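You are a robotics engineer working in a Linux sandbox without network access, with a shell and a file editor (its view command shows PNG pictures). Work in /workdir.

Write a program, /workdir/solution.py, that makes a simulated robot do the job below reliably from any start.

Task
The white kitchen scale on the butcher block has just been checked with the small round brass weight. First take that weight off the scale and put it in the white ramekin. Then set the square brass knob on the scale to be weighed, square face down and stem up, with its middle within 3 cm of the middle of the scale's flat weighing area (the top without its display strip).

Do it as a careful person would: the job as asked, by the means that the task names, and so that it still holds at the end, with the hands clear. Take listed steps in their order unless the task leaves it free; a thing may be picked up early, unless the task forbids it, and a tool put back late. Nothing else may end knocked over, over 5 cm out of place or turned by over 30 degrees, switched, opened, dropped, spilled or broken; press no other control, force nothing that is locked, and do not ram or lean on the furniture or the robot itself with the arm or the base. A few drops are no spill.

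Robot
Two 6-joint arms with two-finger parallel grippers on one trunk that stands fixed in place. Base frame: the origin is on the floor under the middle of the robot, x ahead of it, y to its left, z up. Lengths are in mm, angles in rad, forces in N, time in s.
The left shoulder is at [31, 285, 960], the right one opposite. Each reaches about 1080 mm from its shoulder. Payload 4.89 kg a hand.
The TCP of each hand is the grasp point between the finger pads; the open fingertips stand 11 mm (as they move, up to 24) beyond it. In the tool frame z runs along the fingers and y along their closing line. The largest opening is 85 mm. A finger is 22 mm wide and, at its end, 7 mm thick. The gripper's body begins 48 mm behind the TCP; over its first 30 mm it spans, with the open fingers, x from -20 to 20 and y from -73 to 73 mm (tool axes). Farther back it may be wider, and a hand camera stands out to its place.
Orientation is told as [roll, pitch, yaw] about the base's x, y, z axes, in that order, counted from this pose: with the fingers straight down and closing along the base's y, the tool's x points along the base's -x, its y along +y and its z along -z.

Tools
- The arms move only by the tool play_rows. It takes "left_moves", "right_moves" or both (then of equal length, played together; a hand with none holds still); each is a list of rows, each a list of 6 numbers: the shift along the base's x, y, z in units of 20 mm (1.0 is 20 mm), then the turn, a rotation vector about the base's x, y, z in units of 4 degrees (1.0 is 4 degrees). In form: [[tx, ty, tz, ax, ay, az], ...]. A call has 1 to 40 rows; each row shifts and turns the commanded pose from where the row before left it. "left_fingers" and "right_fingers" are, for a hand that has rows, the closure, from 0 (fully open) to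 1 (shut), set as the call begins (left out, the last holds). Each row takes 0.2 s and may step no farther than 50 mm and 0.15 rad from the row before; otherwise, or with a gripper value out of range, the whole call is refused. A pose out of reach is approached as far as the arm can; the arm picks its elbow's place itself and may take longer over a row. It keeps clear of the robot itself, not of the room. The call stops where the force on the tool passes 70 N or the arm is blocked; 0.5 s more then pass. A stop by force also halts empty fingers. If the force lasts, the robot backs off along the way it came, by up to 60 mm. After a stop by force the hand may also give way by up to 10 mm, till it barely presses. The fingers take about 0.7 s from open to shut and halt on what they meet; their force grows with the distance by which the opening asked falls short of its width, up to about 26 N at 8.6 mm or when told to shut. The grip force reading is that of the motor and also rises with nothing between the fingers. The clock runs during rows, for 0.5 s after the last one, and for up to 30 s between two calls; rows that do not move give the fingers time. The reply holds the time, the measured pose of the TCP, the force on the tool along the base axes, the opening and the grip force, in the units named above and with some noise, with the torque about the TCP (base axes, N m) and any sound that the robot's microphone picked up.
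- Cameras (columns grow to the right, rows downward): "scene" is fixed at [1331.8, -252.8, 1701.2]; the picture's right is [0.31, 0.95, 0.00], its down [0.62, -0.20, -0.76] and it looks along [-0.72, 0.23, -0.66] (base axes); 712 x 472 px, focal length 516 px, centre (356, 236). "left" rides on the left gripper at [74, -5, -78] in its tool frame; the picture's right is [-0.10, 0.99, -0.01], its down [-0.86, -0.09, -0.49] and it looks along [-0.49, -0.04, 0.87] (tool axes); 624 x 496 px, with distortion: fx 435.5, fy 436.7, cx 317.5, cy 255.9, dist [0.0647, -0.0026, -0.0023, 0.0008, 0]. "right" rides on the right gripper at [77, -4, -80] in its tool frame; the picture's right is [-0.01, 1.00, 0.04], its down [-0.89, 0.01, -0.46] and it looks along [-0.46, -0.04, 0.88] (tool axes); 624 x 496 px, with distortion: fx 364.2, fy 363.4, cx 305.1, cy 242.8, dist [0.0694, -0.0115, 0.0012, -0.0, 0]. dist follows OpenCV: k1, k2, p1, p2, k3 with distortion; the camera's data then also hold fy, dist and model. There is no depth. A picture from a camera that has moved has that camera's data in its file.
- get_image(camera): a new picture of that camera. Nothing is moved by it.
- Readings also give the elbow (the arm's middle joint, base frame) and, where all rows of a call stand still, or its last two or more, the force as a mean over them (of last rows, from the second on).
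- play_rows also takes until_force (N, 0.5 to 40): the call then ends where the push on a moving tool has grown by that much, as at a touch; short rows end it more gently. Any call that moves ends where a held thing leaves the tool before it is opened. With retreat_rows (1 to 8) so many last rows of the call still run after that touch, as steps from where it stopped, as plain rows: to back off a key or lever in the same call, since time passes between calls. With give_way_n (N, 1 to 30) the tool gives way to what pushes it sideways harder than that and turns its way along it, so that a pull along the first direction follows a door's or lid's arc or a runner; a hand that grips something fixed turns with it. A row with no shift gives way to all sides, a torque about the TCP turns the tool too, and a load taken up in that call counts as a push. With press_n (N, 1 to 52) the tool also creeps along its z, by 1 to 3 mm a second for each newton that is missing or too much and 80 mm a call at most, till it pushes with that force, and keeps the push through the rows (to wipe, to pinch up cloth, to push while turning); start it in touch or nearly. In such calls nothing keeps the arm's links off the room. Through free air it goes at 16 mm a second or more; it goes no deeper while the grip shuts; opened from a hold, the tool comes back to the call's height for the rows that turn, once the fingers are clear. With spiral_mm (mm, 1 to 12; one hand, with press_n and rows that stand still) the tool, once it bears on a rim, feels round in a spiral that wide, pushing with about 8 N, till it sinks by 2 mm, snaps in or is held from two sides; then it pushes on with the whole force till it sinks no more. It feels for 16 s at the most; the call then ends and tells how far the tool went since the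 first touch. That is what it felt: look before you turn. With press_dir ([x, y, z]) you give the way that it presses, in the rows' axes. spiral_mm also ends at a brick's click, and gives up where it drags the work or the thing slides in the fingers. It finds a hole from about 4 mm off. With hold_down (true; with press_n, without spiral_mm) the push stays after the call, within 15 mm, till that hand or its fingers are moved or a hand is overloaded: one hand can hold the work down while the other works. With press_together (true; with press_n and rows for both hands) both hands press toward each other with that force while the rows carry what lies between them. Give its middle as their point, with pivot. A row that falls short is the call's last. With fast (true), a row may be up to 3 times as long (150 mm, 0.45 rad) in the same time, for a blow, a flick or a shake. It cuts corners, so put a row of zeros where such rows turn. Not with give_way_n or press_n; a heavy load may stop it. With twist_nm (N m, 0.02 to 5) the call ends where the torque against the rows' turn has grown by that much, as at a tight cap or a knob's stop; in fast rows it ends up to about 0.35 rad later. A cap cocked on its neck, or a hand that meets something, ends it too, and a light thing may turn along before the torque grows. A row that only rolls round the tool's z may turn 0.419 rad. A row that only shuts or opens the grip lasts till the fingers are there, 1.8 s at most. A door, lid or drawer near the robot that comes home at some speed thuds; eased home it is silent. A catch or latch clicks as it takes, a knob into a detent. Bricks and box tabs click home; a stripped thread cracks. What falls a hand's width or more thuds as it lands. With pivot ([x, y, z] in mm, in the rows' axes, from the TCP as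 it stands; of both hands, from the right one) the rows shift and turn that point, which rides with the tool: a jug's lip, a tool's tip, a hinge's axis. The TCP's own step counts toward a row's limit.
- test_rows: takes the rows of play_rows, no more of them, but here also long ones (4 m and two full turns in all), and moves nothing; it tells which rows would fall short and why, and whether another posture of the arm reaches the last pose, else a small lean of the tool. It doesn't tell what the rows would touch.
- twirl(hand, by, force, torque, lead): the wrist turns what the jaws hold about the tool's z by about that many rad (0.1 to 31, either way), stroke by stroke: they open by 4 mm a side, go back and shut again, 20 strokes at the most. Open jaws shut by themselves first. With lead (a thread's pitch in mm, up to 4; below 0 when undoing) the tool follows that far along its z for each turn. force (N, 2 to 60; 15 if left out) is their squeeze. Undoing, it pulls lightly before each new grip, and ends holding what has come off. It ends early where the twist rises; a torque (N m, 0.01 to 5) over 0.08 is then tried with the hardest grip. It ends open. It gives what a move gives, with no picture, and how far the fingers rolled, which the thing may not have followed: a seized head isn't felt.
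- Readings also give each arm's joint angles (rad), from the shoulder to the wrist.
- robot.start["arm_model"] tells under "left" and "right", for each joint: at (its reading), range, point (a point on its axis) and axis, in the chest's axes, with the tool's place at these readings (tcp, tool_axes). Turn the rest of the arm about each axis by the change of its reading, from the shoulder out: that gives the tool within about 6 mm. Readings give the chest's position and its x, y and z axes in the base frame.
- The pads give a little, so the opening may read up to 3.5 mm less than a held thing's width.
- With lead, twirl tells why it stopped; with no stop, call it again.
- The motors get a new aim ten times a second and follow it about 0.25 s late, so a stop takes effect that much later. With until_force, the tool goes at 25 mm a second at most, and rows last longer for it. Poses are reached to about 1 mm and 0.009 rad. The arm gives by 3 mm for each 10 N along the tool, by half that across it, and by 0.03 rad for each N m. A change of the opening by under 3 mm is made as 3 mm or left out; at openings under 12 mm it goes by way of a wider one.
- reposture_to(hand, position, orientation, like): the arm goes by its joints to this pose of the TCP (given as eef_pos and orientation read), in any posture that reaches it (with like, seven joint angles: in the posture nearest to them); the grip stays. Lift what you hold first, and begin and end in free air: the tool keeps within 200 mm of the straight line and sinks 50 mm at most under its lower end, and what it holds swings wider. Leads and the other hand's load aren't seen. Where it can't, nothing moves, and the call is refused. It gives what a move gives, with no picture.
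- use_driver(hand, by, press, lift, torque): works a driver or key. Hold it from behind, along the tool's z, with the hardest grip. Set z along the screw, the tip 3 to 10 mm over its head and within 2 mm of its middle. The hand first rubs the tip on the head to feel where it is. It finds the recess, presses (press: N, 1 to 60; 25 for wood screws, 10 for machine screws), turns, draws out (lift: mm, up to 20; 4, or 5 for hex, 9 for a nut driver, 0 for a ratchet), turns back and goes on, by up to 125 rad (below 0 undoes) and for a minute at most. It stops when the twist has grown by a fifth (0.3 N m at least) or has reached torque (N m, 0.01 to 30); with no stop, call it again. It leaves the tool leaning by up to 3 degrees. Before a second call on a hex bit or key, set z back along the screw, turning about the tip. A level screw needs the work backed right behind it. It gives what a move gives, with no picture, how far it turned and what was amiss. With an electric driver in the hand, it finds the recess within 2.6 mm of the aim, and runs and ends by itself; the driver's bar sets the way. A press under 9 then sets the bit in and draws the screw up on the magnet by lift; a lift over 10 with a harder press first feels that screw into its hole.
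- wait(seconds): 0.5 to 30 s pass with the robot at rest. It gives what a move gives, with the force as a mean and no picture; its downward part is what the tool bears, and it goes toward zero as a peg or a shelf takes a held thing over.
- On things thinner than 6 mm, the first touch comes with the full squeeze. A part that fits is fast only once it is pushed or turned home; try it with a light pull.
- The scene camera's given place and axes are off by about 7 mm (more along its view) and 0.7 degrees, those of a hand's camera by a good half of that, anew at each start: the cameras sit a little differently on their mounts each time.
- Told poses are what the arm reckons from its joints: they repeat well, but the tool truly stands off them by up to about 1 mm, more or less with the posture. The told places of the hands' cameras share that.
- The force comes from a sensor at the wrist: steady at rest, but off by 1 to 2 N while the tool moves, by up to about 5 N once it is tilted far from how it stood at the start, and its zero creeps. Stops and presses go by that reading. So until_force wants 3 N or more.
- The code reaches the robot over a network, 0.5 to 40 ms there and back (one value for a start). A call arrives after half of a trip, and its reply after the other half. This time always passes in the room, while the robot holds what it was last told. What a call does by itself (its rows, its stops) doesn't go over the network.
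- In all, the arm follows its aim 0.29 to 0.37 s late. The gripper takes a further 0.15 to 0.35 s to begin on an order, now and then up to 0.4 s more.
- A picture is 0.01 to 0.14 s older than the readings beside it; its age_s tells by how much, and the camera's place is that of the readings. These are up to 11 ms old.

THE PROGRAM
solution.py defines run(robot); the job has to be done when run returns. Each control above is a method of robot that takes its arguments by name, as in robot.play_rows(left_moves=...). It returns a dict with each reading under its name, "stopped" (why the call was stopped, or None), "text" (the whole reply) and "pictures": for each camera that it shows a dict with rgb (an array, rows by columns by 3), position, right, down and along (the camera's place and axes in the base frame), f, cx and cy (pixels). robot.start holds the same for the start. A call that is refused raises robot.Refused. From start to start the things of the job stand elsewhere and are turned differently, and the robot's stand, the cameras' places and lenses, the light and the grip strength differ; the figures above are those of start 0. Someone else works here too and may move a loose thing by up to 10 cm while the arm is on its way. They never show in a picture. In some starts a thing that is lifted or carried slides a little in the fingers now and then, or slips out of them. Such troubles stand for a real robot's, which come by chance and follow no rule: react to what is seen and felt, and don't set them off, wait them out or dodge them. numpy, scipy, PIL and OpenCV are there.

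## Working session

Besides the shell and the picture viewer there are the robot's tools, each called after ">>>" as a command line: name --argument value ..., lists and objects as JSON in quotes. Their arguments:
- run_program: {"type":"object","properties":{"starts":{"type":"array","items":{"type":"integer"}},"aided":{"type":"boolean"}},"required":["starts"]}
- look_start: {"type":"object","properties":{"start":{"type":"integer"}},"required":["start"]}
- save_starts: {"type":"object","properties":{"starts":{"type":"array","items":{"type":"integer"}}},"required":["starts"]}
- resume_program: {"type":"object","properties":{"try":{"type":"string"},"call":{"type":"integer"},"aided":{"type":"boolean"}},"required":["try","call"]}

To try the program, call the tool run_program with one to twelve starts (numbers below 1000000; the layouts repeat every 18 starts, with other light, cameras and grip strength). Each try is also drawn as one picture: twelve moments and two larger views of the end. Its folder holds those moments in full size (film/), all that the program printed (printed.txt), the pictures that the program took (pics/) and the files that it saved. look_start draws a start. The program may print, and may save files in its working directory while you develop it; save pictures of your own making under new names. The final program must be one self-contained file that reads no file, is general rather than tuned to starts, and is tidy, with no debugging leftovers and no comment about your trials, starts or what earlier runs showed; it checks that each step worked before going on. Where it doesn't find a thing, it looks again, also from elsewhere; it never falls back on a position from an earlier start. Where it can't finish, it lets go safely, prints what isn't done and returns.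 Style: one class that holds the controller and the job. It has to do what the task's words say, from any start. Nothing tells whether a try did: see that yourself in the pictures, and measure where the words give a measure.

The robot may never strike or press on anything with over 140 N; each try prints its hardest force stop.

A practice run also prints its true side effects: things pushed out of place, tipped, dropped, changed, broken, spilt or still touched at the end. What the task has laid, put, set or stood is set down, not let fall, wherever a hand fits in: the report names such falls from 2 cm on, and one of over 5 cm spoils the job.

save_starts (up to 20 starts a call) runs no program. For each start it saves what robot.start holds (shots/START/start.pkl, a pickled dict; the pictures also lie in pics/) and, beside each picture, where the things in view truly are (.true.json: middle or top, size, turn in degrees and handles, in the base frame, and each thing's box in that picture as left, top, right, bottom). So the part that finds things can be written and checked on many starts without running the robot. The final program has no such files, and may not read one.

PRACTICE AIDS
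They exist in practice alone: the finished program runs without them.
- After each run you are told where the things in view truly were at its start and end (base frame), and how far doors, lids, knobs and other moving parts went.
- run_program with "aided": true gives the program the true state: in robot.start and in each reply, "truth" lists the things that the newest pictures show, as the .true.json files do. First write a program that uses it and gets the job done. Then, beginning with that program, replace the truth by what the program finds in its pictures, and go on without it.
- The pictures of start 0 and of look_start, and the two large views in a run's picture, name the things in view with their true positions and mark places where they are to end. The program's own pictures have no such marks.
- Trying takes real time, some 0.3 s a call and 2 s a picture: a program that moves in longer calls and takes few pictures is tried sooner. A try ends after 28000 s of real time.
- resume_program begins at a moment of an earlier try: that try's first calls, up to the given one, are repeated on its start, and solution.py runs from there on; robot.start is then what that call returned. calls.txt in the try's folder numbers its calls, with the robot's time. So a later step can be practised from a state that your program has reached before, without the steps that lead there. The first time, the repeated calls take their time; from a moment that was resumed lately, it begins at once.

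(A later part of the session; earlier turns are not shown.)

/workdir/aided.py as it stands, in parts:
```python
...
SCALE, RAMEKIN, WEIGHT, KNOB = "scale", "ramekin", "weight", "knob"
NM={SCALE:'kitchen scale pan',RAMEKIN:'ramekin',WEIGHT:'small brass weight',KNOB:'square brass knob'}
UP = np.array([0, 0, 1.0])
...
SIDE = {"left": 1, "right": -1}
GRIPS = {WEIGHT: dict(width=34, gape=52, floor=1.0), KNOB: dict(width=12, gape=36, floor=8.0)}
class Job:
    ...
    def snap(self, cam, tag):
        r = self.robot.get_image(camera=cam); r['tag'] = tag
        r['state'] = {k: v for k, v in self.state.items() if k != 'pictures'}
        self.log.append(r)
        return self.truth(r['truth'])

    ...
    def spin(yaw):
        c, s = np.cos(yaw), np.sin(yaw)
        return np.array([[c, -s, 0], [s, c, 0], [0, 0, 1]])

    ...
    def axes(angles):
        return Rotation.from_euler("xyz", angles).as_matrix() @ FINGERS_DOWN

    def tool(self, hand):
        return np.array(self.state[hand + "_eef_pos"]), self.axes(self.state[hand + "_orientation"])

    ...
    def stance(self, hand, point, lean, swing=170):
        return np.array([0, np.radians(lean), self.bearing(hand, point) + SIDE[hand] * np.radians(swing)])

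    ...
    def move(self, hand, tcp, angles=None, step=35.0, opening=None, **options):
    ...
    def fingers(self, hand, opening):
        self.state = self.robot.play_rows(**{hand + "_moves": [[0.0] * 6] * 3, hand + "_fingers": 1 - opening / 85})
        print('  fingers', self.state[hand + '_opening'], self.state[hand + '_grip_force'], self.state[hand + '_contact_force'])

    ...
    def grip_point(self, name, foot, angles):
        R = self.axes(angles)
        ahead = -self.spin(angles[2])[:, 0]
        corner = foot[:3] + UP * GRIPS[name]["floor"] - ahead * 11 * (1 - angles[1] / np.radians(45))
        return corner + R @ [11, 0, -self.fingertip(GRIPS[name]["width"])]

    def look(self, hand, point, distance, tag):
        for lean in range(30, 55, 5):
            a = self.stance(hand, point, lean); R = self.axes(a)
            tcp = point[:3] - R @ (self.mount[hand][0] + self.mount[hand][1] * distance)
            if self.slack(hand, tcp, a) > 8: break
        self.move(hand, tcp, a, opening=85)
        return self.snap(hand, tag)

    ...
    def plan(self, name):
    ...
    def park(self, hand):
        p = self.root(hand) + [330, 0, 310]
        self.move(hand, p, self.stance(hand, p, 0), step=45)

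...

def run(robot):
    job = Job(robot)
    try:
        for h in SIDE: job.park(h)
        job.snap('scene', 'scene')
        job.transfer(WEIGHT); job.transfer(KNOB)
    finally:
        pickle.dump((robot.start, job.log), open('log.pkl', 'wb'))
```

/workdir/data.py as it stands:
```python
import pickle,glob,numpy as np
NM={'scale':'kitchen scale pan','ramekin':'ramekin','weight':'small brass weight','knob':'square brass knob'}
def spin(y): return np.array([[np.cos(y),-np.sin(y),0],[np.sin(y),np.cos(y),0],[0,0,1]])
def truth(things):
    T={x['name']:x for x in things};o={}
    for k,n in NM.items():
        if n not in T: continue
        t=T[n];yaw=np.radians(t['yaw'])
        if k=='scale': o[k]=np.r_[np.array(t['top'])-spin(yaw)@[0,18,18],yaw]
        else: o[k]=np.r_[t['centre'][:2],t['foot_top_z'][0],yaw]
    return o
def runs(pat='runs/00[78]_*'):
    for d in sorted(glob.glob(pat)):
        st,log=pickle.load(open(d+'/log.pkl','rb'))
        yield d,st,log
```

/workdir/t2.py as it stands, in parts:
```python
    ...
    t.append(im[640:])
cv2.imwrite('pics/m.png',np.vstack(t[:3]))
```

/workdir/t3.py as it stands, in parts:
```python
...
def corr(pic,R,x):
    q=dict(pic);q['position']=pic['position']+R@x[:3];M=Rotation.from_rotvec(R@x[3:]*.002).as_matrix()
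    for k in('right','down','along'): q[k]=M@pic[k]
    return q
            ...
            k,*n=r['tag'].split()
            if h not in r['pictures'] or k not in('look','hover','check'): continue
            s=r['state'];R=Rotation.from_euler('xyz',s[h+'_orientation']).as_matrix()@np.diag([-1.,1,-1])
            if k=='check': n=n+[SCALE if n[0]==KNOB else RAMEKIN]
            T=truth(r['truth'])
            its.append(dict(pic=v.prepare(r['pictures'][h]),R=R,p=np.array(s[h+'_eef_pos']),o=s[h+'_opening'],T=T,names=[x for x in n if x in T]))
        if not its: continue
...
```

```bash
cd /workdir; python - <<'E'
s=open('aided.py').read()
s=s[:s.index('def run(robot)')]+'''
    def drops(self, name, offsets):
        rng=np.random.default_rng(int(self.poses[SCALE][0]))
        T=self.snap('scene','scene')
        for d in offsets:
            sc=self.poses[SCALE]; S=self.spin(sc[3])
            hand,lean=self.plan(KNOB) if name==KNOB else ('left',15)
            T=self.look(hand,self.poses[name],230,'look '+name); t=T[NM[name]]
            c=np.array(t['centre']); p=self.poses[name].copy()
            if t['tilt']>50 and name==KNOB: break
            if t['tilt']>5:
                p[:3]=c-UP*5.5 if name==WEIGHT else c+(c-t['handles'][0])*.6-UP*17
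            a=self.stance(hand,p,lean); g=self.grip_point(name,p,a); z=self.axes(a)[:,2]
            self.move(hand,g-z*45,a,opening=GRIPS[name]['gape']); old=self.poses[name]; self.snap(hand,'hover '+name)
            if np.linalg.norm((old-self.poses[name])[:3])>3: continue
            st=self.move(hand,g,a,step=4,until_force=4)
            if st: self.move(hand,self.tool(hand)[0]+UP*3)
            self.fingers(hand,0)
            self.move(hand,g+UP*(sc[2]+34-p[2]+8*(t['tilt']>5)),a,step=10)
            if self.state[hand+'_opening']<5: say('lost'); continue
            goal=sc[:3]+S@[(85+d)*(1 if name==WEIGHT else -1),rng.uniform(0,70),31+9*(t['tilt']>5)]
            a=self.stance(hand,goal,lean,rng.uniform(150,172)); g=self.grip_point(name,goal,a)
            self.move(hand,g,a,step=20); t=self.snap(hand,'held '+name)[NM[name]]; ht=t['tilt']
            self.fingers(hand,GRIPS[name]['width']+14)
            t=self.snap(hand,'fell '+name).get(NM[name]) or self.snap('scene','scene')[NM[name]]
            say(name,d,'stopped',bool(st),'held tilt',ht,'-> tilt',t['tilt'],np.round((t['centre']-sc[:3])@S))
            self.move(hand,g-self.axes(a)[:,2]*30)
        self.look(hand,self.poses[name],230,'look '+name)
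        self.park(hand); self.snap('scene','scene')

say=print
def print(*a): pass
def run(robot):
    job = Job(robot)
    try:
        for h in SIDE: job.park(h)
        job.drops(WEIGHT,(9,9,3,6,12)); job.drops(KNOB,(14,10,18,7,4,12,2))
    finally:
        pickle.dump((robot.start, job.log), open('log.pkl', 'wb'))
'''
open('solution.py','w').write(s)
E
```

```text
(no output)
```

>>> run_program --starts '[22,20,26,32]' --aided true

```text
start 22: the program ran to its end; ended at 178 s after 140 calls; force stops 0; side effects: none; picture: runs/009_start22/film.png
truly, at the start (base frame, mm): small brass weight middle [683.0, -83.0, 1051.0], turned -1.0 degrees; ramekin middle [709.0, 276.0, 1048.0], turned 86.0 degrees; square brass knob middle [679.0, -418.0, 1042.0], turned 24.0 degrees; kitchen scale pan top [755.0, -65.0, 1046.0], turned 71.0 degrees; kitchen scale middle [772.0, -71.0, 1037.0], turned 71.0 degrees; hex nut middle [761.0, -367.0, 1031.0], turned 34.0 degrees; microwave door middle [626.0, -165.0, 861.0], turned to 0.0 degrees (shut 0.0, open 88.0)
truly, at the end (base frame, mm): small brass weight middle [799.0, 31.0, 1033.0], turned -52.0 degrees; ramekin middle [709.0, 276.0, 1048.0], turned 86.0 degrees; square brass knob middle [683.0, -154.0, 1042.0], turned 71.0 degrees; kitchen scale pan top [755.0, -65.0, 1046.0], turned 71.0 degrees; hex nut middle [761.0, -367.0, 1031.0], turned 34.0 degrees
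truly, parts that move: microwave door turns from 0 (shut) to 88 (open) degrees: 0 at the start, 0 to 0 on the way, 0 at the end; kitchen scale tare button slides from 0 (shut) to 2 (open) mm: -0 at the start, -0 to -0 on the way, -0 at the end; microwave time dial turns from 0 (shut) to 240 (open) degrees: -0 at the start, -0 to -0 on the way, -0 at the end; microwave stop button slides from 0 (shut) to 2 (open) mm: -0 at the start, -0 to -0 on the way, -0 at the end; microwave start button slides from 0 (shut) to 2 (open) mm: -0 at the start, -0 to -0 on the way, -0 at the end
weight 9 stopped False held tilt 1 -> tilt 180 [127.   0.   5.]
weight 9 stopped False held tilt 179 -> tilt 147 [102.   9.  14.]
lost
lost
lost
knob 10 stopped False held tilt 0 -> tilt 0 [-108.   20.   14.]
knob 18 stopped True held tilt 0 -> tilt 31 [-109.   15.   22.]
knob 7 stopped False held tilt 1 -> tilt 29 [-108.   39.   22.]
knob 4 stopped True held tilt 21 -> tilt 30 [-107.   45.   22.]
knob 12 stopped True held tilt 24 -> tilt 0 [-107.   11.   14.]
knob 2 stopped True held tilt 0 -> tilt 0 [-108.   57.   14.]

start 20: the program crashed; ended at 30 s after 19 calls; force stops 0; side effects: none; picture: runs/009_start20/film.png
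truly, at the start (base frame, mm): small brass weight middle [805.0, -35.0, 1053.0], turned 100.0 degrees; ramekin middle [883.0, 311.0, 1049.0], turned 80.0 degrees; square brass knob middle [671.0, -391.0, 1044.0], turned 81.0 degrees; kitchen scale pan top [819.0, -92.0, 1047.0], turned 101.0 degrees
truly, at the end (base frame, mm): 
truly, parts that move: right front burner knob turns from 0 (shut) to 160 (open) degrees: -0 at the start, -0 to -0 on the way, -0 at the end; kitchen scale tare button slides from 0 (shut) to 2 (open) mm: -0 at the start, -0 to -0 on the way, -0 at the end; microwave door turns from 0 (shut) to 88 (open) degrees: 0 at the start, 0 to 0 on the way, 0 at the end; microwave time dial turns from 0 (shut) to 240 (open) degrees: -0 at the start, -0 to -0 on the way, -0 at the end; microwave stop button slides from 0 (shut) to 2 (open) mm: -0 at the start, -0 to -0 on the way, -0 at the end
Traceback (most recent call last):
  File "solution.py", line 216, in run
    job.drops(WEIGHT,(9,9,3,6,12)); job.drops(KNOB,(14,10,18,7,4,12,2))
    ~~~~~~~~~^^^^^^^^^^^^^^^^^^^^^
  File "solution.py", line 204, in drops
    t=self.snap(hand,'fell '+name).get(NM[name]) or self.snap('scene','scene')[NM[name]]
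                                                    ~~~~~~~~~~~~~~~~~~~~~~~~~~^^^^^^^^^^
KeyError: 'small brass weight'

start 26: the program ran to its end; ended at 154 s after 121 calls; force stops 1, the hardest at 89 N; side effects: none; picture: runs/009_start26/film.png
truly, at the start (base frame, mm): small brass weight middle [781.0, 100.0, 1062.0], turned -18.0 degrees; ramekin middle [964.0, 285.0, 1059.0], turned 174.0 degrees; square brass knob middle [764.0, -232.0, 1053.0], turned 71.0 degrees; kitchen scale pan top [823.0, 64.0, 1056.0], turned 81.0 degrees
truly, at the end (base frame, mm): small brass weight middle [797.0, 170.0, 1044.0], turned 44.0 degrees; ramekin middle [964.0, 285.0, 1059.0], turned 174.0 degrees; square brass knob middle [775.0, -35.0, 1053.0], turned 83.0 degrees; kitchen scale pan top [824.0, 68.0, 1056.0], turned 80.0 degrees; kitchen scale middle [842.0, 65.0, 1047.0], turned 80.0 degrees; hex nut middle [893.0, -195.0, 1042.0], turned 3.0 degrees; kitchen scale tare button middle [936.0, 104.0, 1057.0], slid to -0.0 (shut 0.0, open 2.0)
truly, parts that move: kitchen scale tare button slides from 0 (shut) to 2 (open) mm: -0 at the start, -0 to -0 on the way, -0 at the end; microwave door turns from 0 (shut) to 88 (open) degrees: 0 at the start, 0 to 0 on the way, 0 at the end; microwave time dial turns from 0 (shut) to 240 (open) degrees: -0 at the start, -0 to -0 on the way, -0 at the end; microwave stop button slides from 0 (shut) to 2 (open) mm: -0 at the start, -0 to -0 on the way, -0 at the end; microwave start button slides from 0 (shut) to 2 (open) mm: -0 at the start, -0 to -0 on the way, -0 at the end
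weight 9 stopped False held tilt 0 -> tilt 0 [101.  60.   6.]
lost
lost
lost
lost
knob 14 stopped False held tilt 0 -> tilt 0 [-108.   61.   15.]
lost
lost
lost
lost
lost
knob 2 stopped True held tilt 10 -> tilt 0 [-104.   50.   15.]

start 32: the program crashed; ended at 71 s after 52 calls; force stops 0; side effects: none; picture: runs/009_start32/film.png
truly, at the start (base frame, mm): small brass weight middle [890.0, 47.0, 1053.0], turned 16.0 degrees; ramekin middle [946.0, 326.0, 1050.0], turned -98.0 degrees; square brass knob middle [677.0, -362.0, 1044.0], turned -2.0 degrees; kitchen scale pan top [895.0, -7.0, 1048.0], turned 84.0 degrees; microwave time dial middle [629.0, -281.0, 872.0], turned to -0.0 degrees (shut 0.0, open 240.0)
truly, at the end (base frame, mm): 
truly, parts that move: microwave time dial turns from 0 (shut) to 240 (open) degrees: -0 at the start, -0 to -0 on the way, -0 at the end; kitchen scale tare button slides from 0 (shut) to 2 (open) mm: -0 at the start, -0 to -0 on the way, -0 at the end; microwave door turns from 0 (shut) to 88 (open) degrees: 0 at the start, 0 to 0 on the way, 0 at the end
weight 9 stopped False held tilt 0 -> tilt 180 [130.  66.   5.]
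weight 9 stopped False held tilt 180 -> tilt 0 [140. -10.   5.]
weight 3 stopped False held tilt 1 -> tilt 0 [123.  -3.   5.]
Traceback (most recent call last):
  File "solution.py", line 216, in run
    job.drops(WEIGHT,(9,9,3,6,12)); job.drops(KNOB,(14,10,18,7,4,12,2))
    ~~~~~~~~~^^^^^^^^^^^^^^^^^^^^^
  File "solution.py", line 204, in drops
    t=self.snap(hand,'fell '+name).get(NM[name]) or self.snap('scene','scene')[NM[name]]
                                                    ~~~~~~~~~~~~~~~~~~~~~~~~~~^^^^^^^^^^
KeyError: 'small brass weight'
```

```bash
cd /workdir; cat > t4.py <<'E'
from data import *
import cv2
t=[]
for d,st,log in runs('runs/009*'):
    last=None
    for r in log:
        if r['tag'].split()[0] not in('look',): continue
        n=r['tag'].split()[1];T={x['name']:x for x in r['truth']}.get(NM[n])
        if last is not None and last[0]==n and np.linalg.norm(np.subtract(last[1],T['centre']))>8:
            im=list(r['pictures'].values())[0]['rgb'][:,:,::-1][110:390,170:450].copy()
            cv2.putText(im,f"{d[-7:]} tilt {T['tilt']}",(4,14),0,.45,(0,0,255),1);t.append(im)
        last=(n,T['centre'])
    if d[-2:] in('20','32'): t.append(cv2.resize(list(log[-1]['pictures'].values())[0]['rgb'][:,:,::-1],(280,280)));print([x['name'] for x in log[-1]['truth']],log[-1]['text'][:300]);t.append(cv2.resize(list(log[-2]['pictures'].values())[0]['rgb'][:,:,::-1],(280,280)))
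while len(t)%5:t.append(t[0]*0)
cv2.imwrite('pics/m.png',np.vstack([np.hstack(t[i:i+5]) for i in range(0,len(t),5)]))
E
python t4.py; grep -n -i -E "70|force" runs/009_start26/calls.txt | cut -c1-200 | head -20
```

```text
[] taken
[] taken
70:70 96.3 s play_rows
```

View /workdir/pics/m.png

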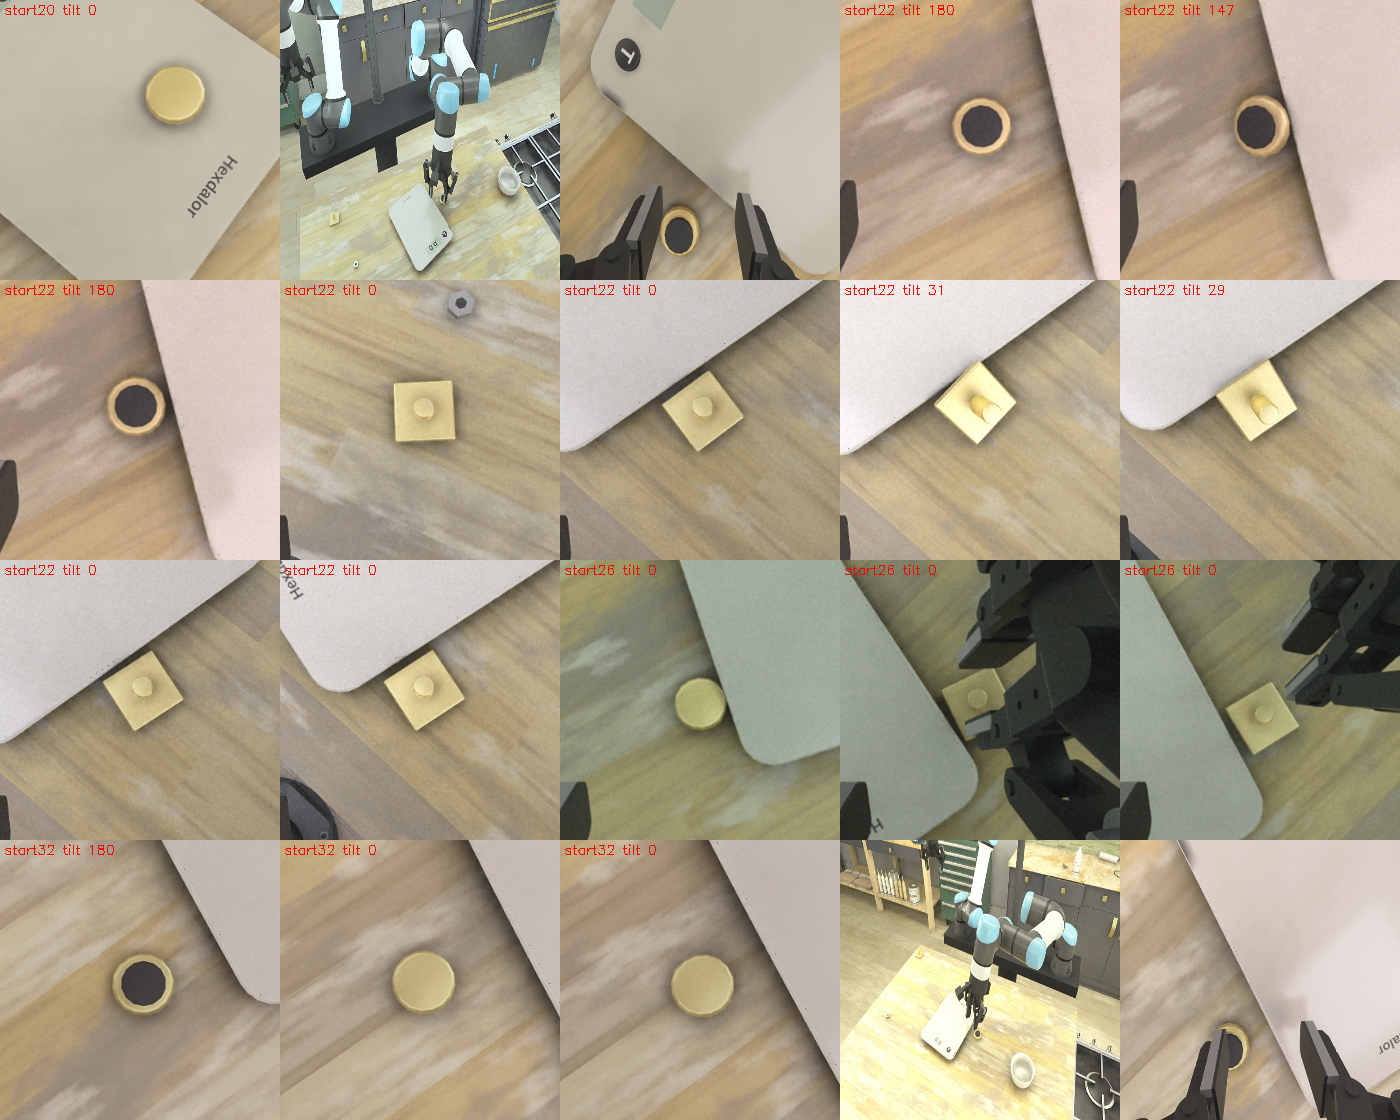

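```bash
cd /workdir; cat > core.py <<'E'
"""Put the brass check weight into the ramekin, then stand the brass knob on the kitchen scale.

Things are found by fitting their outlines to the edges in a picture: roughly with the scene
camera, then exactly with a hand camera that has been trued up on its own fingertips.
Lengths are in mm. A thing's pose is the middle of its foot, its turn about the vertical and
its tilt about x and y. A hand's angles are roll, pitch and yaw, as the robot reads them.
"""
import itertools

import cv2
import numpy as np
from scipy import ndimage
from scipy.spatial.transform import Rotation

SCALE, BUTTON, RAMEKIN, WEIGHT, KNOB = "scale", "tare button", "ramekin", "weight", "knob"

# Outlines are rounded rectangles. edge: the outline's height over the foot; top: the whole
# height; grain and turns: the steps of the search for it; view: the distance to look from.
SHAPES = {
    SCALE: dict(half=(84.6, 109.4), corner=20.0, edge=18.0, top=18.0,
                grain=4.0, turns=range(0, 180, 3), view=320.0),
    RAMEKIN: dict(half=(44.8, 44.8), corner=44.8, edge=40.5, top=41.0,
                  grain=2.5, turns=[0], view=270.0),
    WEIGHT: dict(half=(16.6, 16.6), corner=16.6, edge=8.0, top=11.0,
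                 grain=1.3, turns=[0], view=220.0),
    KNOB: dict(half=(18.7, 18.7), corner=1.0, edge=6.0, top=29.0,
               grain=1.3, turns=range(0, 90, 6), view=220.0),
    BUTTON: dict(half=(10.0, 10.0), corner=10.0, top=3.0),
}
STEM_RADIUS = 5.7
RAMEKIN_FLOOR = 7.0
PAN_ON_SCALE = np.array([0.0, 18.0, 18.0])
BUTTON_ON_SCALE = np.array([55.0, -86.0, 18.0])

# width: of the gripped part; gape and release: the opening before and after the hold;
# floor: the fingertips' height over the thing's foot; headroom: kept free under it on the way.
GRIPS = {
    WEIGHT: dict(width=34.0, gape=50.0, release=40.0, floor=1.0, headroom=9.0, target=RAMEKIN),
    KNOB: dict(width=12.0, gape=30.0, release=32.0, floor=9.0, headroom=16.0, target=SCALE),
}

SIDES = {"left": 1, "right": -1}
UP = np.array([0.0, 0.0, 1.0])
FINGERS_DOWN = np.diag([-1.0, 1.0, -1.0])
FULL_OPENING = 85.0
ARM_LENGTH, WRIST_OFFSET, WRIST_LINK, HAND_LENGTH = 817.0, 134.0, 100.0, 242.0
PARKED = np.array([330.0, 0.0, 310.0])

# A hand's yaw from its arm's bearing, in degrees, either way round. These turn the camera
# outward, so that it is on top when the fingers lean out to reach far.
SWINGS = {1: range(170, 79, -15), -1: range(-155, -79, 15)}
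LEANS = range(0, 51, 5)

WORK_MIDDLE, WORK_HALF = np.array([820.0, 0.0]), np.array([430.0, 900.0])
WORK_HEIGHTS = np.arange(940.0, 1121.0, 30.0)
LIKENESS = 0.5
PLACE_TOLERANCE = 15.0
ATTEMPTS = 10


class WeighingJob:
    def __init__(self, robot):
        self.robot = robot
        self.state = robot.start
        self.hand = None
        self.poses = {}
        self.hints = {}
        self.camera_shifts = {}
        self.failed_yaws = []
        self.mounts = {}
        for hand in SIDES:
            tcp, axes = self.tool(hand)
            pic = robot.start["pictures"][hand]
            self.mounts[hand] = ((pic["position"] - tcp) @ axes, pic["along"] @ axes)

    # ---- Geometry ----

    @staticmethod
    def spin(yaw):
        c, s = np.cos(yaw), np.sin(yaw)
        return np.array([[c, -s, 0.0], [s, c, 0.0], [0.0, 0.0, 1.0]])

    @staticmethod
    def hand_axes(angles):
        return Rotation.from_euler("xyz", angles).as_matrix() @ FINGERS_DOWN

    def frame(self, pose):
        return Rotation.from_rotvec([pose[4], pose[5], 0.0]).as_matrix() @ self.spin(pose[3])

    def placed(self, pose, points):
        return points @ self.frame(pose).T + pose[:3]

    def outside(self, name, pose, points):
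        """How far points lie outside a thing's outline, seen from above."""
        shape = SHAPES[name]
        local = ((points[..., :3] - pose[:3]) @ self.spin(pose[3]))[..., :2]
        over = np.abs(local) - shape["half"] + shape["corner"]
        return (np.linalg.norm(np.maximum(over, 0), axis=-1) + np.minimum(over.max(-1), 0)
                - shape["corner"])

    @staticmethod
    def outline(name, step):
        """Points round a thing's outline and their outward normals, in its own frame."""
        shape = SHAPES[name]
        radius = shape["corner"]
        hubs = np.array([[1, 1], [-1, 1], [-1, -1], [1, -1]]) * np.subtract(shape["half"], radius)
        points, normals = [], []
        for i, hub in enumerate(hubs):
            side = hub - hubs[i - 1]
            straight, bend = ((np.arange(n) + 0.5) / max(n, 1) for n in
                              (int(np.linalg.norm(side) / step), int(radius * np.pi / 2 / step)))
            angles = np.pi / 2 * (i + np.r_[0 * straight, bend])
            normals.append(np.c_[np.cos(angles), np.sin(angles)])
            points.append(hub - np.outer(np.r_[1 - straight, 0 * bend], side) + radius * normals[-1])
        return (np.insert(np.vstack(points), 2, shape["edge"], axis=1),
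                np.insert(np.vstack(normals), 2, 0.0, axis=1))

    def edges(self, name, pose, eye):
        """The edges that a thing shows to a camera: points and tangents in its own frame."""
        shape = SHAPES[name]
        points, normals = self.outline(name, shape["half"][0] / 12)
        tangents = np.cross(UP, normals)
        if name == KNOB:
            eye = (eye - pose[:3]) @ self.frame(pose)
            around = np.arctan2(eye[1], eye[0]) + np.linspace(0.5, 1.5, 13) * np.pi
            far_side = np.c_[np.cos(around), np.sin(around), 0 * around]
            count = int(16 * np.hypot(*eye[:2]) / np.linalg.norm(eye))
            rise = np.outer(np.linspace(shape["edge"] + 1, shape["top"] - 1, count), UP)
            rim = far_side * STEM_RADIUS
            points = np.vstack([points, rim + shape["top"] * UP, rim[0] + rise, rim[-1] + rise])
            tangents = np.vstack([tangents, np.cross(UP, far_side), np.tile(UP, (2 * count, 1))])
        return points, tangents

    @staticmethod
    def fingertip(opening):
        """How far the fingertips stand beyond the TCP: they swing forward as they shut."""
        return np.sqrt(57.5 ** 2 - (opening / 2 - 5.7) ** 2) - 33.0

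    def finger_hull(self, opening):
        """The corners of cross-sections of each finger, from its tip back, in tool axes."""
        depths = np.arange(0.0, 71.0, 5.0)
        thickness = np.interp(depths, [0, 5, 15, 38, 50], [8, 8, 14, 15, 35])
        breadth = np.interp(depths, [0, 35, 40], [11, 11, 19])
        return np.array([[[[x, side * (opening / 2 + y), self.fingertip(opening) - depth]
                           for x in (-b, b) for y in (0, t)]
                          for depth, t, b in zip(depths, thickness, breadth)] for side in (1, -1)])

    def finger_edges(self, opening):
        """The pads' edges in tool axes, all run through with the brighter side on one hand."""
        tip, x = self.fingertip(opening) - 1.7, 9.6
        face, seam, back = opening / 2 + np.array([-0.55, 2.55, 7.7])
        lines = [((9, face, tip), (-6, face, tip), 10),
                 ((-x, face, tip - 5), (-x, face, tip - 30), 12),
                 ((x, seam, tip - 30), (x, seam, tip - 3), 10),
                 ((x, back, tip - 14), (x, back, tip - 30), 6),
                 ((x, back - 1, tip), (x, face + 0.5, tip), 8),
                 ((x, back - 0.7, tip - 34.8), (x, seam + 0.7, tip - 34.8), 4)]
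        points = np.vstack([np.linspace(a, b, n) for a, b, n in lines])
        tangents = np.vstack([np.tile(np.sign(np.subtract(b, a)), (n, 1)) for a, b, n in lines])
        mirror = np.array([1, -1, 1])
        return np.vstack([points, points * mirror]), np.vstack([tangents, -tangents * mirror])

    # ---- Pictures ----

    @staticmethod
    def project(pic, points):
        offset = points - pic["position"]
        depth = np.maximum(offset @ pic["along"], 1.0)
        u, v = (np.clip(offset @ pic[axis] / depth, -1.5, 1.5) for axis in ("right", "down"))
        k1, k2, p1, p2, k3 = pic.get("dist", np.zeros(5))
        r2 = u * u + v * v
        bulge = 1 + r2 * (k1 + r2 * (k2 + r2 * k3))
        x = u * bulge + 2 * p1 * u * v + p2 * (r2 + 2 * u * u)
        y = v * bulge + p1 * (r2 + 2 * v * v) + 2 * p2 * u * v
        return np.stack([pic["cx"] + pic["f"] * x, pic["cy"] + pic.get("fy", pic["f"]) * y], -1)

    @staticmethod
    def sample(image, pixels):
        grid = pixels.astype(np.float32).reshape(len(pixels), -1, 2)
        values = cv2.remap(image, grid, None, cv2.INTER_LINEAR, borderMode=cv2.BORDER_REPLICATE)
        return values.reshape(pixels.shape[:-1] + image.shape[2:])

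    def visible(self, pic, pixels):
        return self.sample(pic["clear"], pixels) > 0.5

    def picture(self, camera):
        """A new picture, with a mask of what the fingers leave clear."""
        pic = dict(self.robot.get_image(camera=camera)["pictures"][camera])
        pic["smooth"] = cv2.GaussianBlur(pic["rgb"].astype(np.float32), (0, 0), 0.8)
        pic["clear"] = np.pad(np.ones(np.subtract(pic["rgb"].shape[:2], 10), np.float32), 5)
        if camera in SIDES:
            tcp, axes = self.tool(camera)
            if camera not in self.camera_shifts:
                self.true_up(camera, pic)
            pic["position"] = pic["position"] + axes @ self.camera_shifts.get(camera, np.zeros(3))
            for finger in self.project(pic, self.finger_hull(self.opening(camera)) @ axes.T + tcp):
                for sections in zip(finger, finger[1:]):
                    hull = cv2.convexHull(np.vstack(sections).astype(np.int32))
                    cv2.fillConvexPoly(pic["clear"], hull, 0)
                    cv2.polylines(pic["clear"], [hull], True, 0, 16)
        return pic

    def project_edges(self, pic, points, tangents):
        pixels = self.project(pic, points)
        along = self.project(pic, points + tangents) - pixels
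        along /= np.linalg.norm(along, axis=1, keepdims=True) + 1e-9
        return pixels, along, along[:, ::-1] * [-1, 1]

    def trace(self, pic, points, tangents, span):
        """Seek the picture's edge within span pixels of each model edge point.

        Gives the points' pixels, the way across the edge, the distance to the edge that was
        found, and its quality from 0 to 1: strong, and running as the model's does.
        """
        pixels, along, across = self.project_edges(pic, points, tangents)
        steps = np.arange(-span - 1, span + 1.1, 0.25)
        lines = pixels[:, None] + steps[:, None] * across[:, None]
        strips = [self.sample(pic["smooth"], lines + k * along[:, None]) for k in (-1.5, 0, 1.5)]
        profile = np.mean(strips, 0)
        slope = np.linalg.norm(profile[:, 6:] - profile[:, :-6], axis=2) / 1.5
        slope = slope[:, 1:-1] * (slope[:, 1:-1] >= np.maximum(slope[:, :-2], slope[:, 2:]))
        slant = np.linalg.norm(strips[2] - strips[0], axis=2)[:, 4:-4]
        quality = slope ** 2 / (slope ** 2 + slant ** 2 + 12)
        steps = steps[4:-4]
        best = np.argmax(slope * np.exp(-0.7 * (steps / span) ** 2), 1)
        quality = quality[np.arange(len(best)), best] * self.visible(pic, pixels)
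        return pixels, across, steps[best], quality

    def align(self, pic, points, tangents, motions, span):
        """How much of each motion brings model edges onto the picture's."""
        pixels, across, miss, quality = self.trace(pic, points, tangents, span)
        trust = quality / (1 + (3 * miss / span) ** 2)
        effect = np.array([np.sum((self.project(pic, points + motion) - pixels) * across, 1)
                           for motion in motions])
        return np.linalg.solve(effect * trust @ effect.T + 0.02 * np.eye(len(motions)),
                               effect @ (trust * miss))

    def true_up(self, hand, pic):
        """Find how the camera really sits on the hand, from where it sees the finger pads."""
        tcp, axes = self.tool(hand)
        points, tangents = self.finger_edges(self.opening(hand))
        points, tangents = points @ axes.T + tcp, tangents @ axes.T
        across = 3 * self.project_edges(pic, points, tangents)[2]
        shifts = np.array(list(itertools.product(np.arange(-18.0, 18.1, 1.5), repeat=3)))
        pixels = self.project(pic, points + (shifts @ axes.T)[:, None])
        light = cv2.GaussianBlur(np.log(pic["smooth"].mean(2) + 10), (0, 0), 1.5)
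        contrast = np.tanh(3 * (self.sample(light, pixels + across)
                                - self.sample(light, pixels - across))).mean(1)
        shift = shifts[np.argmax(contrast)]
        for span in (6, 5, 4, 3, 2.5, 2.5):
            shift = shift + self.align(pic, points + axes @ shift, tangents, axes.T, span)
        self.last_contrast = contrast.max(), self.trace(pic, points + axes @ shift, tangents, 1.5)[3].mean()
        if contrast.max() > 0.4:
            self.camera_shifts[hand] = -shift

    def candidates(self, pic, name, level, middle, half, count):
        """Poses on a level where the picture's edges run most like the thing's outline."""
        shape = SHAPES[name]
        grain = shape["grain"]
        xs, ys = (np.arange(a, b, grain) for a, b in zip(middle[:2] - half, middle[:2] + half))
        grid = np.stack(np.meshgrid(xs, ys, [level + shape["edge"]]), -1)[:, :, 0]
        pixels = self.project(pic, grid)
        clear = self.visible(pic, pixels)
        if not clear.any():
            return []
        zoom = pic["f"] / np.linalg.norm(grid.mean((0, 1)) - pic["position"])
        flat = self.sample(cv2.GaussianBlur(pic["smooth"], (0, 0), zoom * grain / 2), pixels)
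        gradient = (cv2.Scharr(flat, -1, 1, 0) + 1j * cv2.Scharr(flat, -1, 0, 1)) / 32
        power = np.sum(np.abs(gradient) ** 2, 2)
        # Squaring doubles a gradient's angle, so an edge counts alike whichever side is darker.
        field = np.sum(gradient ** 2, 2) * clear / (power + 2 * np.median(power[clear]) + 1)
        points, normals = self.outline(name, grain / 2)
        radius = int(np.hypot(*shape["half"]) / grain) + 2
        turns = np.radians(shape["turns"])
        scores = []
        for yaw in turns:
            cells = np.rint(points @ self.spin(yaw).T / grain).astype(int) + radius
            kernel = np.zeros((2 * radius + 1,) * 2, np.complex64)
            np.add.at(kernel, (cells[:, 1], cells[:, 0]),
                      (normals @ self.spin(yaw).T @ [1, 1j, 0]) ** 2 / len(cells))
            scores.append(sum(cv2.filter2D(part(field).astype(np.float32), -1, part(kernel).copy(),
                                           borderType=cv2.BORDER_CONSTANT)
                              for part in (np.real, np.imag)))
        best, turn = np.max(scores, 0), np.argmax(scores, 0)
        peaks = np.argwhere((best == ndimage.maximum_filter(best, 9)) & (best > 0.15))
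        peaks = sorted(map(tuple, peaks), key=lambda peak: -best[peak])[:count]
        return [np.array([xs[j], ys[i], level, turns[turn[i, j]], 0.0, 0.0]) for i, j in peaks]

    def fit(self, pic, name, pose, height=False, tilt=False):
        """Refine a pose on the picture's edges; its height and tilt only where asked."""
        shape = SHAPES[name]
        units = np.array([1, 1, height, 0.01 * (len(shape["turns"]) > 1), 0.02 * tilt, 0.02 * tilt])
        zoom = pic["f"] / np.linalg.norm(pose[:3] - pic["position"])
        for span in [3, 3, 2] * tilt + [2, 1.5, 1, 1, 0.7]:
            points, tangents = self.edges(name, pose, pic["position"])
            points = self.placed(pose, points)
            motions = [*np.eye(3), *(np.cross(np.eye(3)[k], points - pose[:3]) for k in (2, 0, 1))]
            pose = pose + units * self.align(pic, points, tangents @ self.frame(pose).T,
                                             [m * unit for m, unit in zip(motions, units)],
                                             max(2.0, span * zoom * shape["grain"]))
        return pose

    def tool(self, hand):
        return (np.array(self.state[hand + "_eef_pos"]),
                self.hand_axes(self.state[hand + "_orientation"]))

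    def opening(self, hand):
        return self.state[hand + "_opening"]
E
cat > fake.py <<'E'
from data import *
import core,cv2
from core import *
np.set_printoptions(precision=2,suppress=True,linewidth=200)
class Fake:
    def __init__(s,st): s.start=st
    def get_image(s,camera): return s.r
def pics(pat='runs/00[78]_*',fresh=False):
    for d,st,log in runs(pat):
        f=Fake(st);j=WeighingJob(f);known=truth(st.get('truth',[]))
        for i,r in enumerate(log):
            f.r=r;j.state=r['state'];cam=list(r['pictures'])[0]
            if fresh: j.camera_shifts={}
            known.update(truth(r.get('truth',[])))
            yield d,i,j,cam,r,j.picture(cam),{k:np.r_[v,0,0] for k,v in known.items()}
def draw(j,pic,items,k=1):
    im=pic['rgb'][:,:,::-1].copy();im[pic['clear']<.5,0]=160
    if k!=1: im=cv2.resize(im,None,fx=k,fy=k,interpolation=cv2.INTER_CUBIC)
    for name,pose,col in items:
        for p in j.project(pic,j.placed(pose,j.edges(name,pose,pic['position'])[0])): cv2.circle(im,tuple(int(x) for x in np.rint((p+.5)*k-.5)),1,col,-1)
    return im
def sheet(t,cols,w=None,out='pics/m.png'):
    if w: t=[cv2.resize(x,(w,w*496//624),interpolation=cv2.INTER_AREA) for x in t]
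    t=list(t)
    while len(t)%cols:t.append(t[0]*0)
    cv2.imwrite(out,np.vstack([np.hstack(t[i:i+cols]) for i in range(0,len(t),cols)]))
E
cat > t5.py <<'E'
from fake import *
import collections
S=collections.defaultdict(list);E=collections.defaultdict(list);t=[];seg=[]
for d,i,j,cam,r,pic,T in pics(fresh=True):
    if cam=='scene':continue
    k,n=r['tag'].split()
    if k in('look','check'): S[d[9:]+cam].append(np.r_[j.camera_shifts.get(cam,np.zeros(3)*np.nan),j.last_contrast])
    if k=='look':
        tcp,ax=j.tool(cam);P,Tg=j.finger_edges(j.opening(cam));px,al,ac=j.project_edges(pic,P@ax.T+tcp,Tg@ax.T);L=np.log(pic['smooth'].mean(2)+10)
        seg.append(j.sample(L,px+3*ac)-j.sample(L,px-3*ac))
    if k in('look','hover','check'):
        p=j.fit(pic,n,T[n],height=n==SCALE);E[r['tag']].append((p-T[n])[:3]@j.spin(j.state[cam+'_orientation'][2]))
    if k in('over',) and len(t)<20:t.append(draw(j,pic,[(n,T[n],(0,0,255))]))
for k,v in S.items(): print(k,np.mean(v,0),np.std(v,0)[:3],np.min(v,0)[3:])
for k,v in E.items(): print(k,np.mean(v,0),np.std(v,0),np.abs(v).max(0))
print(np.mean(seg,0)[[5,16,27,35,42,48]])
sheet(t,5,312)
E
python t5.py
```

```text
start13left [  5.79  -0.16 -10.59   0.77   0.73] [0.14 0.2  0.49] [0.69 0.72]
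start13right [ 0.26  2.77 -2.79  0.71  0.74] [0.09 0.1  0.09] [0.68 0.74]
start19left [ 4.78  0.6  -3.52  0.64  0.7 ] [0.02 0.16 0.19] [0.61 0.66]
start19right [-0.27 -0.66  5.43  0.83  0.82] [0.2  0.22 0.03] [0.79 0.81]
start10right [-0.22 -0.53 -7.84  0.83  0.91] [0.18 0.11 0.22] [0.68 0.86]
start11right [ 4.94 -0.44 -5.44  0.75  0.9 ] [0.22 0.2  0.22] [0.6  0.86]
start12left [-5.08  0.31  7.41  0.74  0.77] [0.12 0.16 0.12] [0.71 0.74]
start12right [ 4.3  -0.37 -5.12  0.83  0.88] [0.09 0.14 0.13] [0.81 0.86]
start16left [ 3.58  3.26 -2.1   0.86  0.92] [0.04 0.13 0.05] [0.79 0.89]
start16right [ 6.02 -1.64  0.71  0.9   0.84] [0.23 0.11 0.36] [0.89 0.82]
start2left [ 3.62 -1.12  1.    0.6   0.77] [0.06 0.11 0.13] [0.5  0.74]
start2right [1.81 2.03 4.81 0.67 0.73] [0.21 0.07 0.16] [0.62 0.69]
start3left [-1.23  4.15 -5.27  0.81  0.82] [0.15 0.16 0.15] [0.78 0.82]
start3right [0.56 1.35 0.47 0.75 0.77] [0.03 0.13 0.03] [0.7  0.75]
start36right [ 7.06 -3.12 -6.92  0.67  0.64] [0.19 0.1  0.14] [0.63 0.62]
start5left [-0.54 -2.15  8.05  0.45  0.47] [0.44 0.18 0.53] [0.44 0.36]
start5right [ 3.21 -3.34 -2.6   0.88  0.89] [0.05 0.01 0.32] [0.88 0.89]
start6right [-3.91  0.05  7.9   0.88  0.92] [0.13 0.1  0.27] [0.84 0.91]
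start7right [-4.76  0.66 -0.68  0.76  0.86] [0.21 0.13 0.22] [0.72 0.83]
start8left [-4.63 -3.64 -4.53  0.86  0.8 ] [0.11 0.19 0.21] [0.85 0.75]
start8right [-3.5   0.55  6.44  0.78  0.73] [0.23 0.17 0.22] [0.73 0.72]
start9left [-0.   -3.99  1.91  0.77  0.71] [0.51 0.28 0.36] [0.58 0.56]
look ramekin [ 0.04 -0.07  0.  ] [0.67 0.68 0.  ] [1.52 1.75 0.  ]
look scale [-0.13 -0.17  0.43] [0.95 0.95 0.91] [2.74 2.07 1.84]
hover weight [ 0.14 -0.19  0.  ] [0.61 0.57 0.  ] [1.9  1.61 0.  ]
check weight [-0.08 -0.17  0.  ] [0.66 0.73 0.  ] [1.64 2.07 0.  ]
look knob [ 0.07 -0.23  0.  ] [0.97 1.   0.  ] [1.76 1.96 0.  ]
hover knob [-0.01 -0.18  0.  ] [0.6  0.97 0.  ] [1.13 1.75 0.  ]
check knob [0.12 0.04 0.  ] [0.86 0.92 0.  ] [1.68 1.69 0.  ]
[0.84 0.72 0.67 0.67 0.62 0.42]
```

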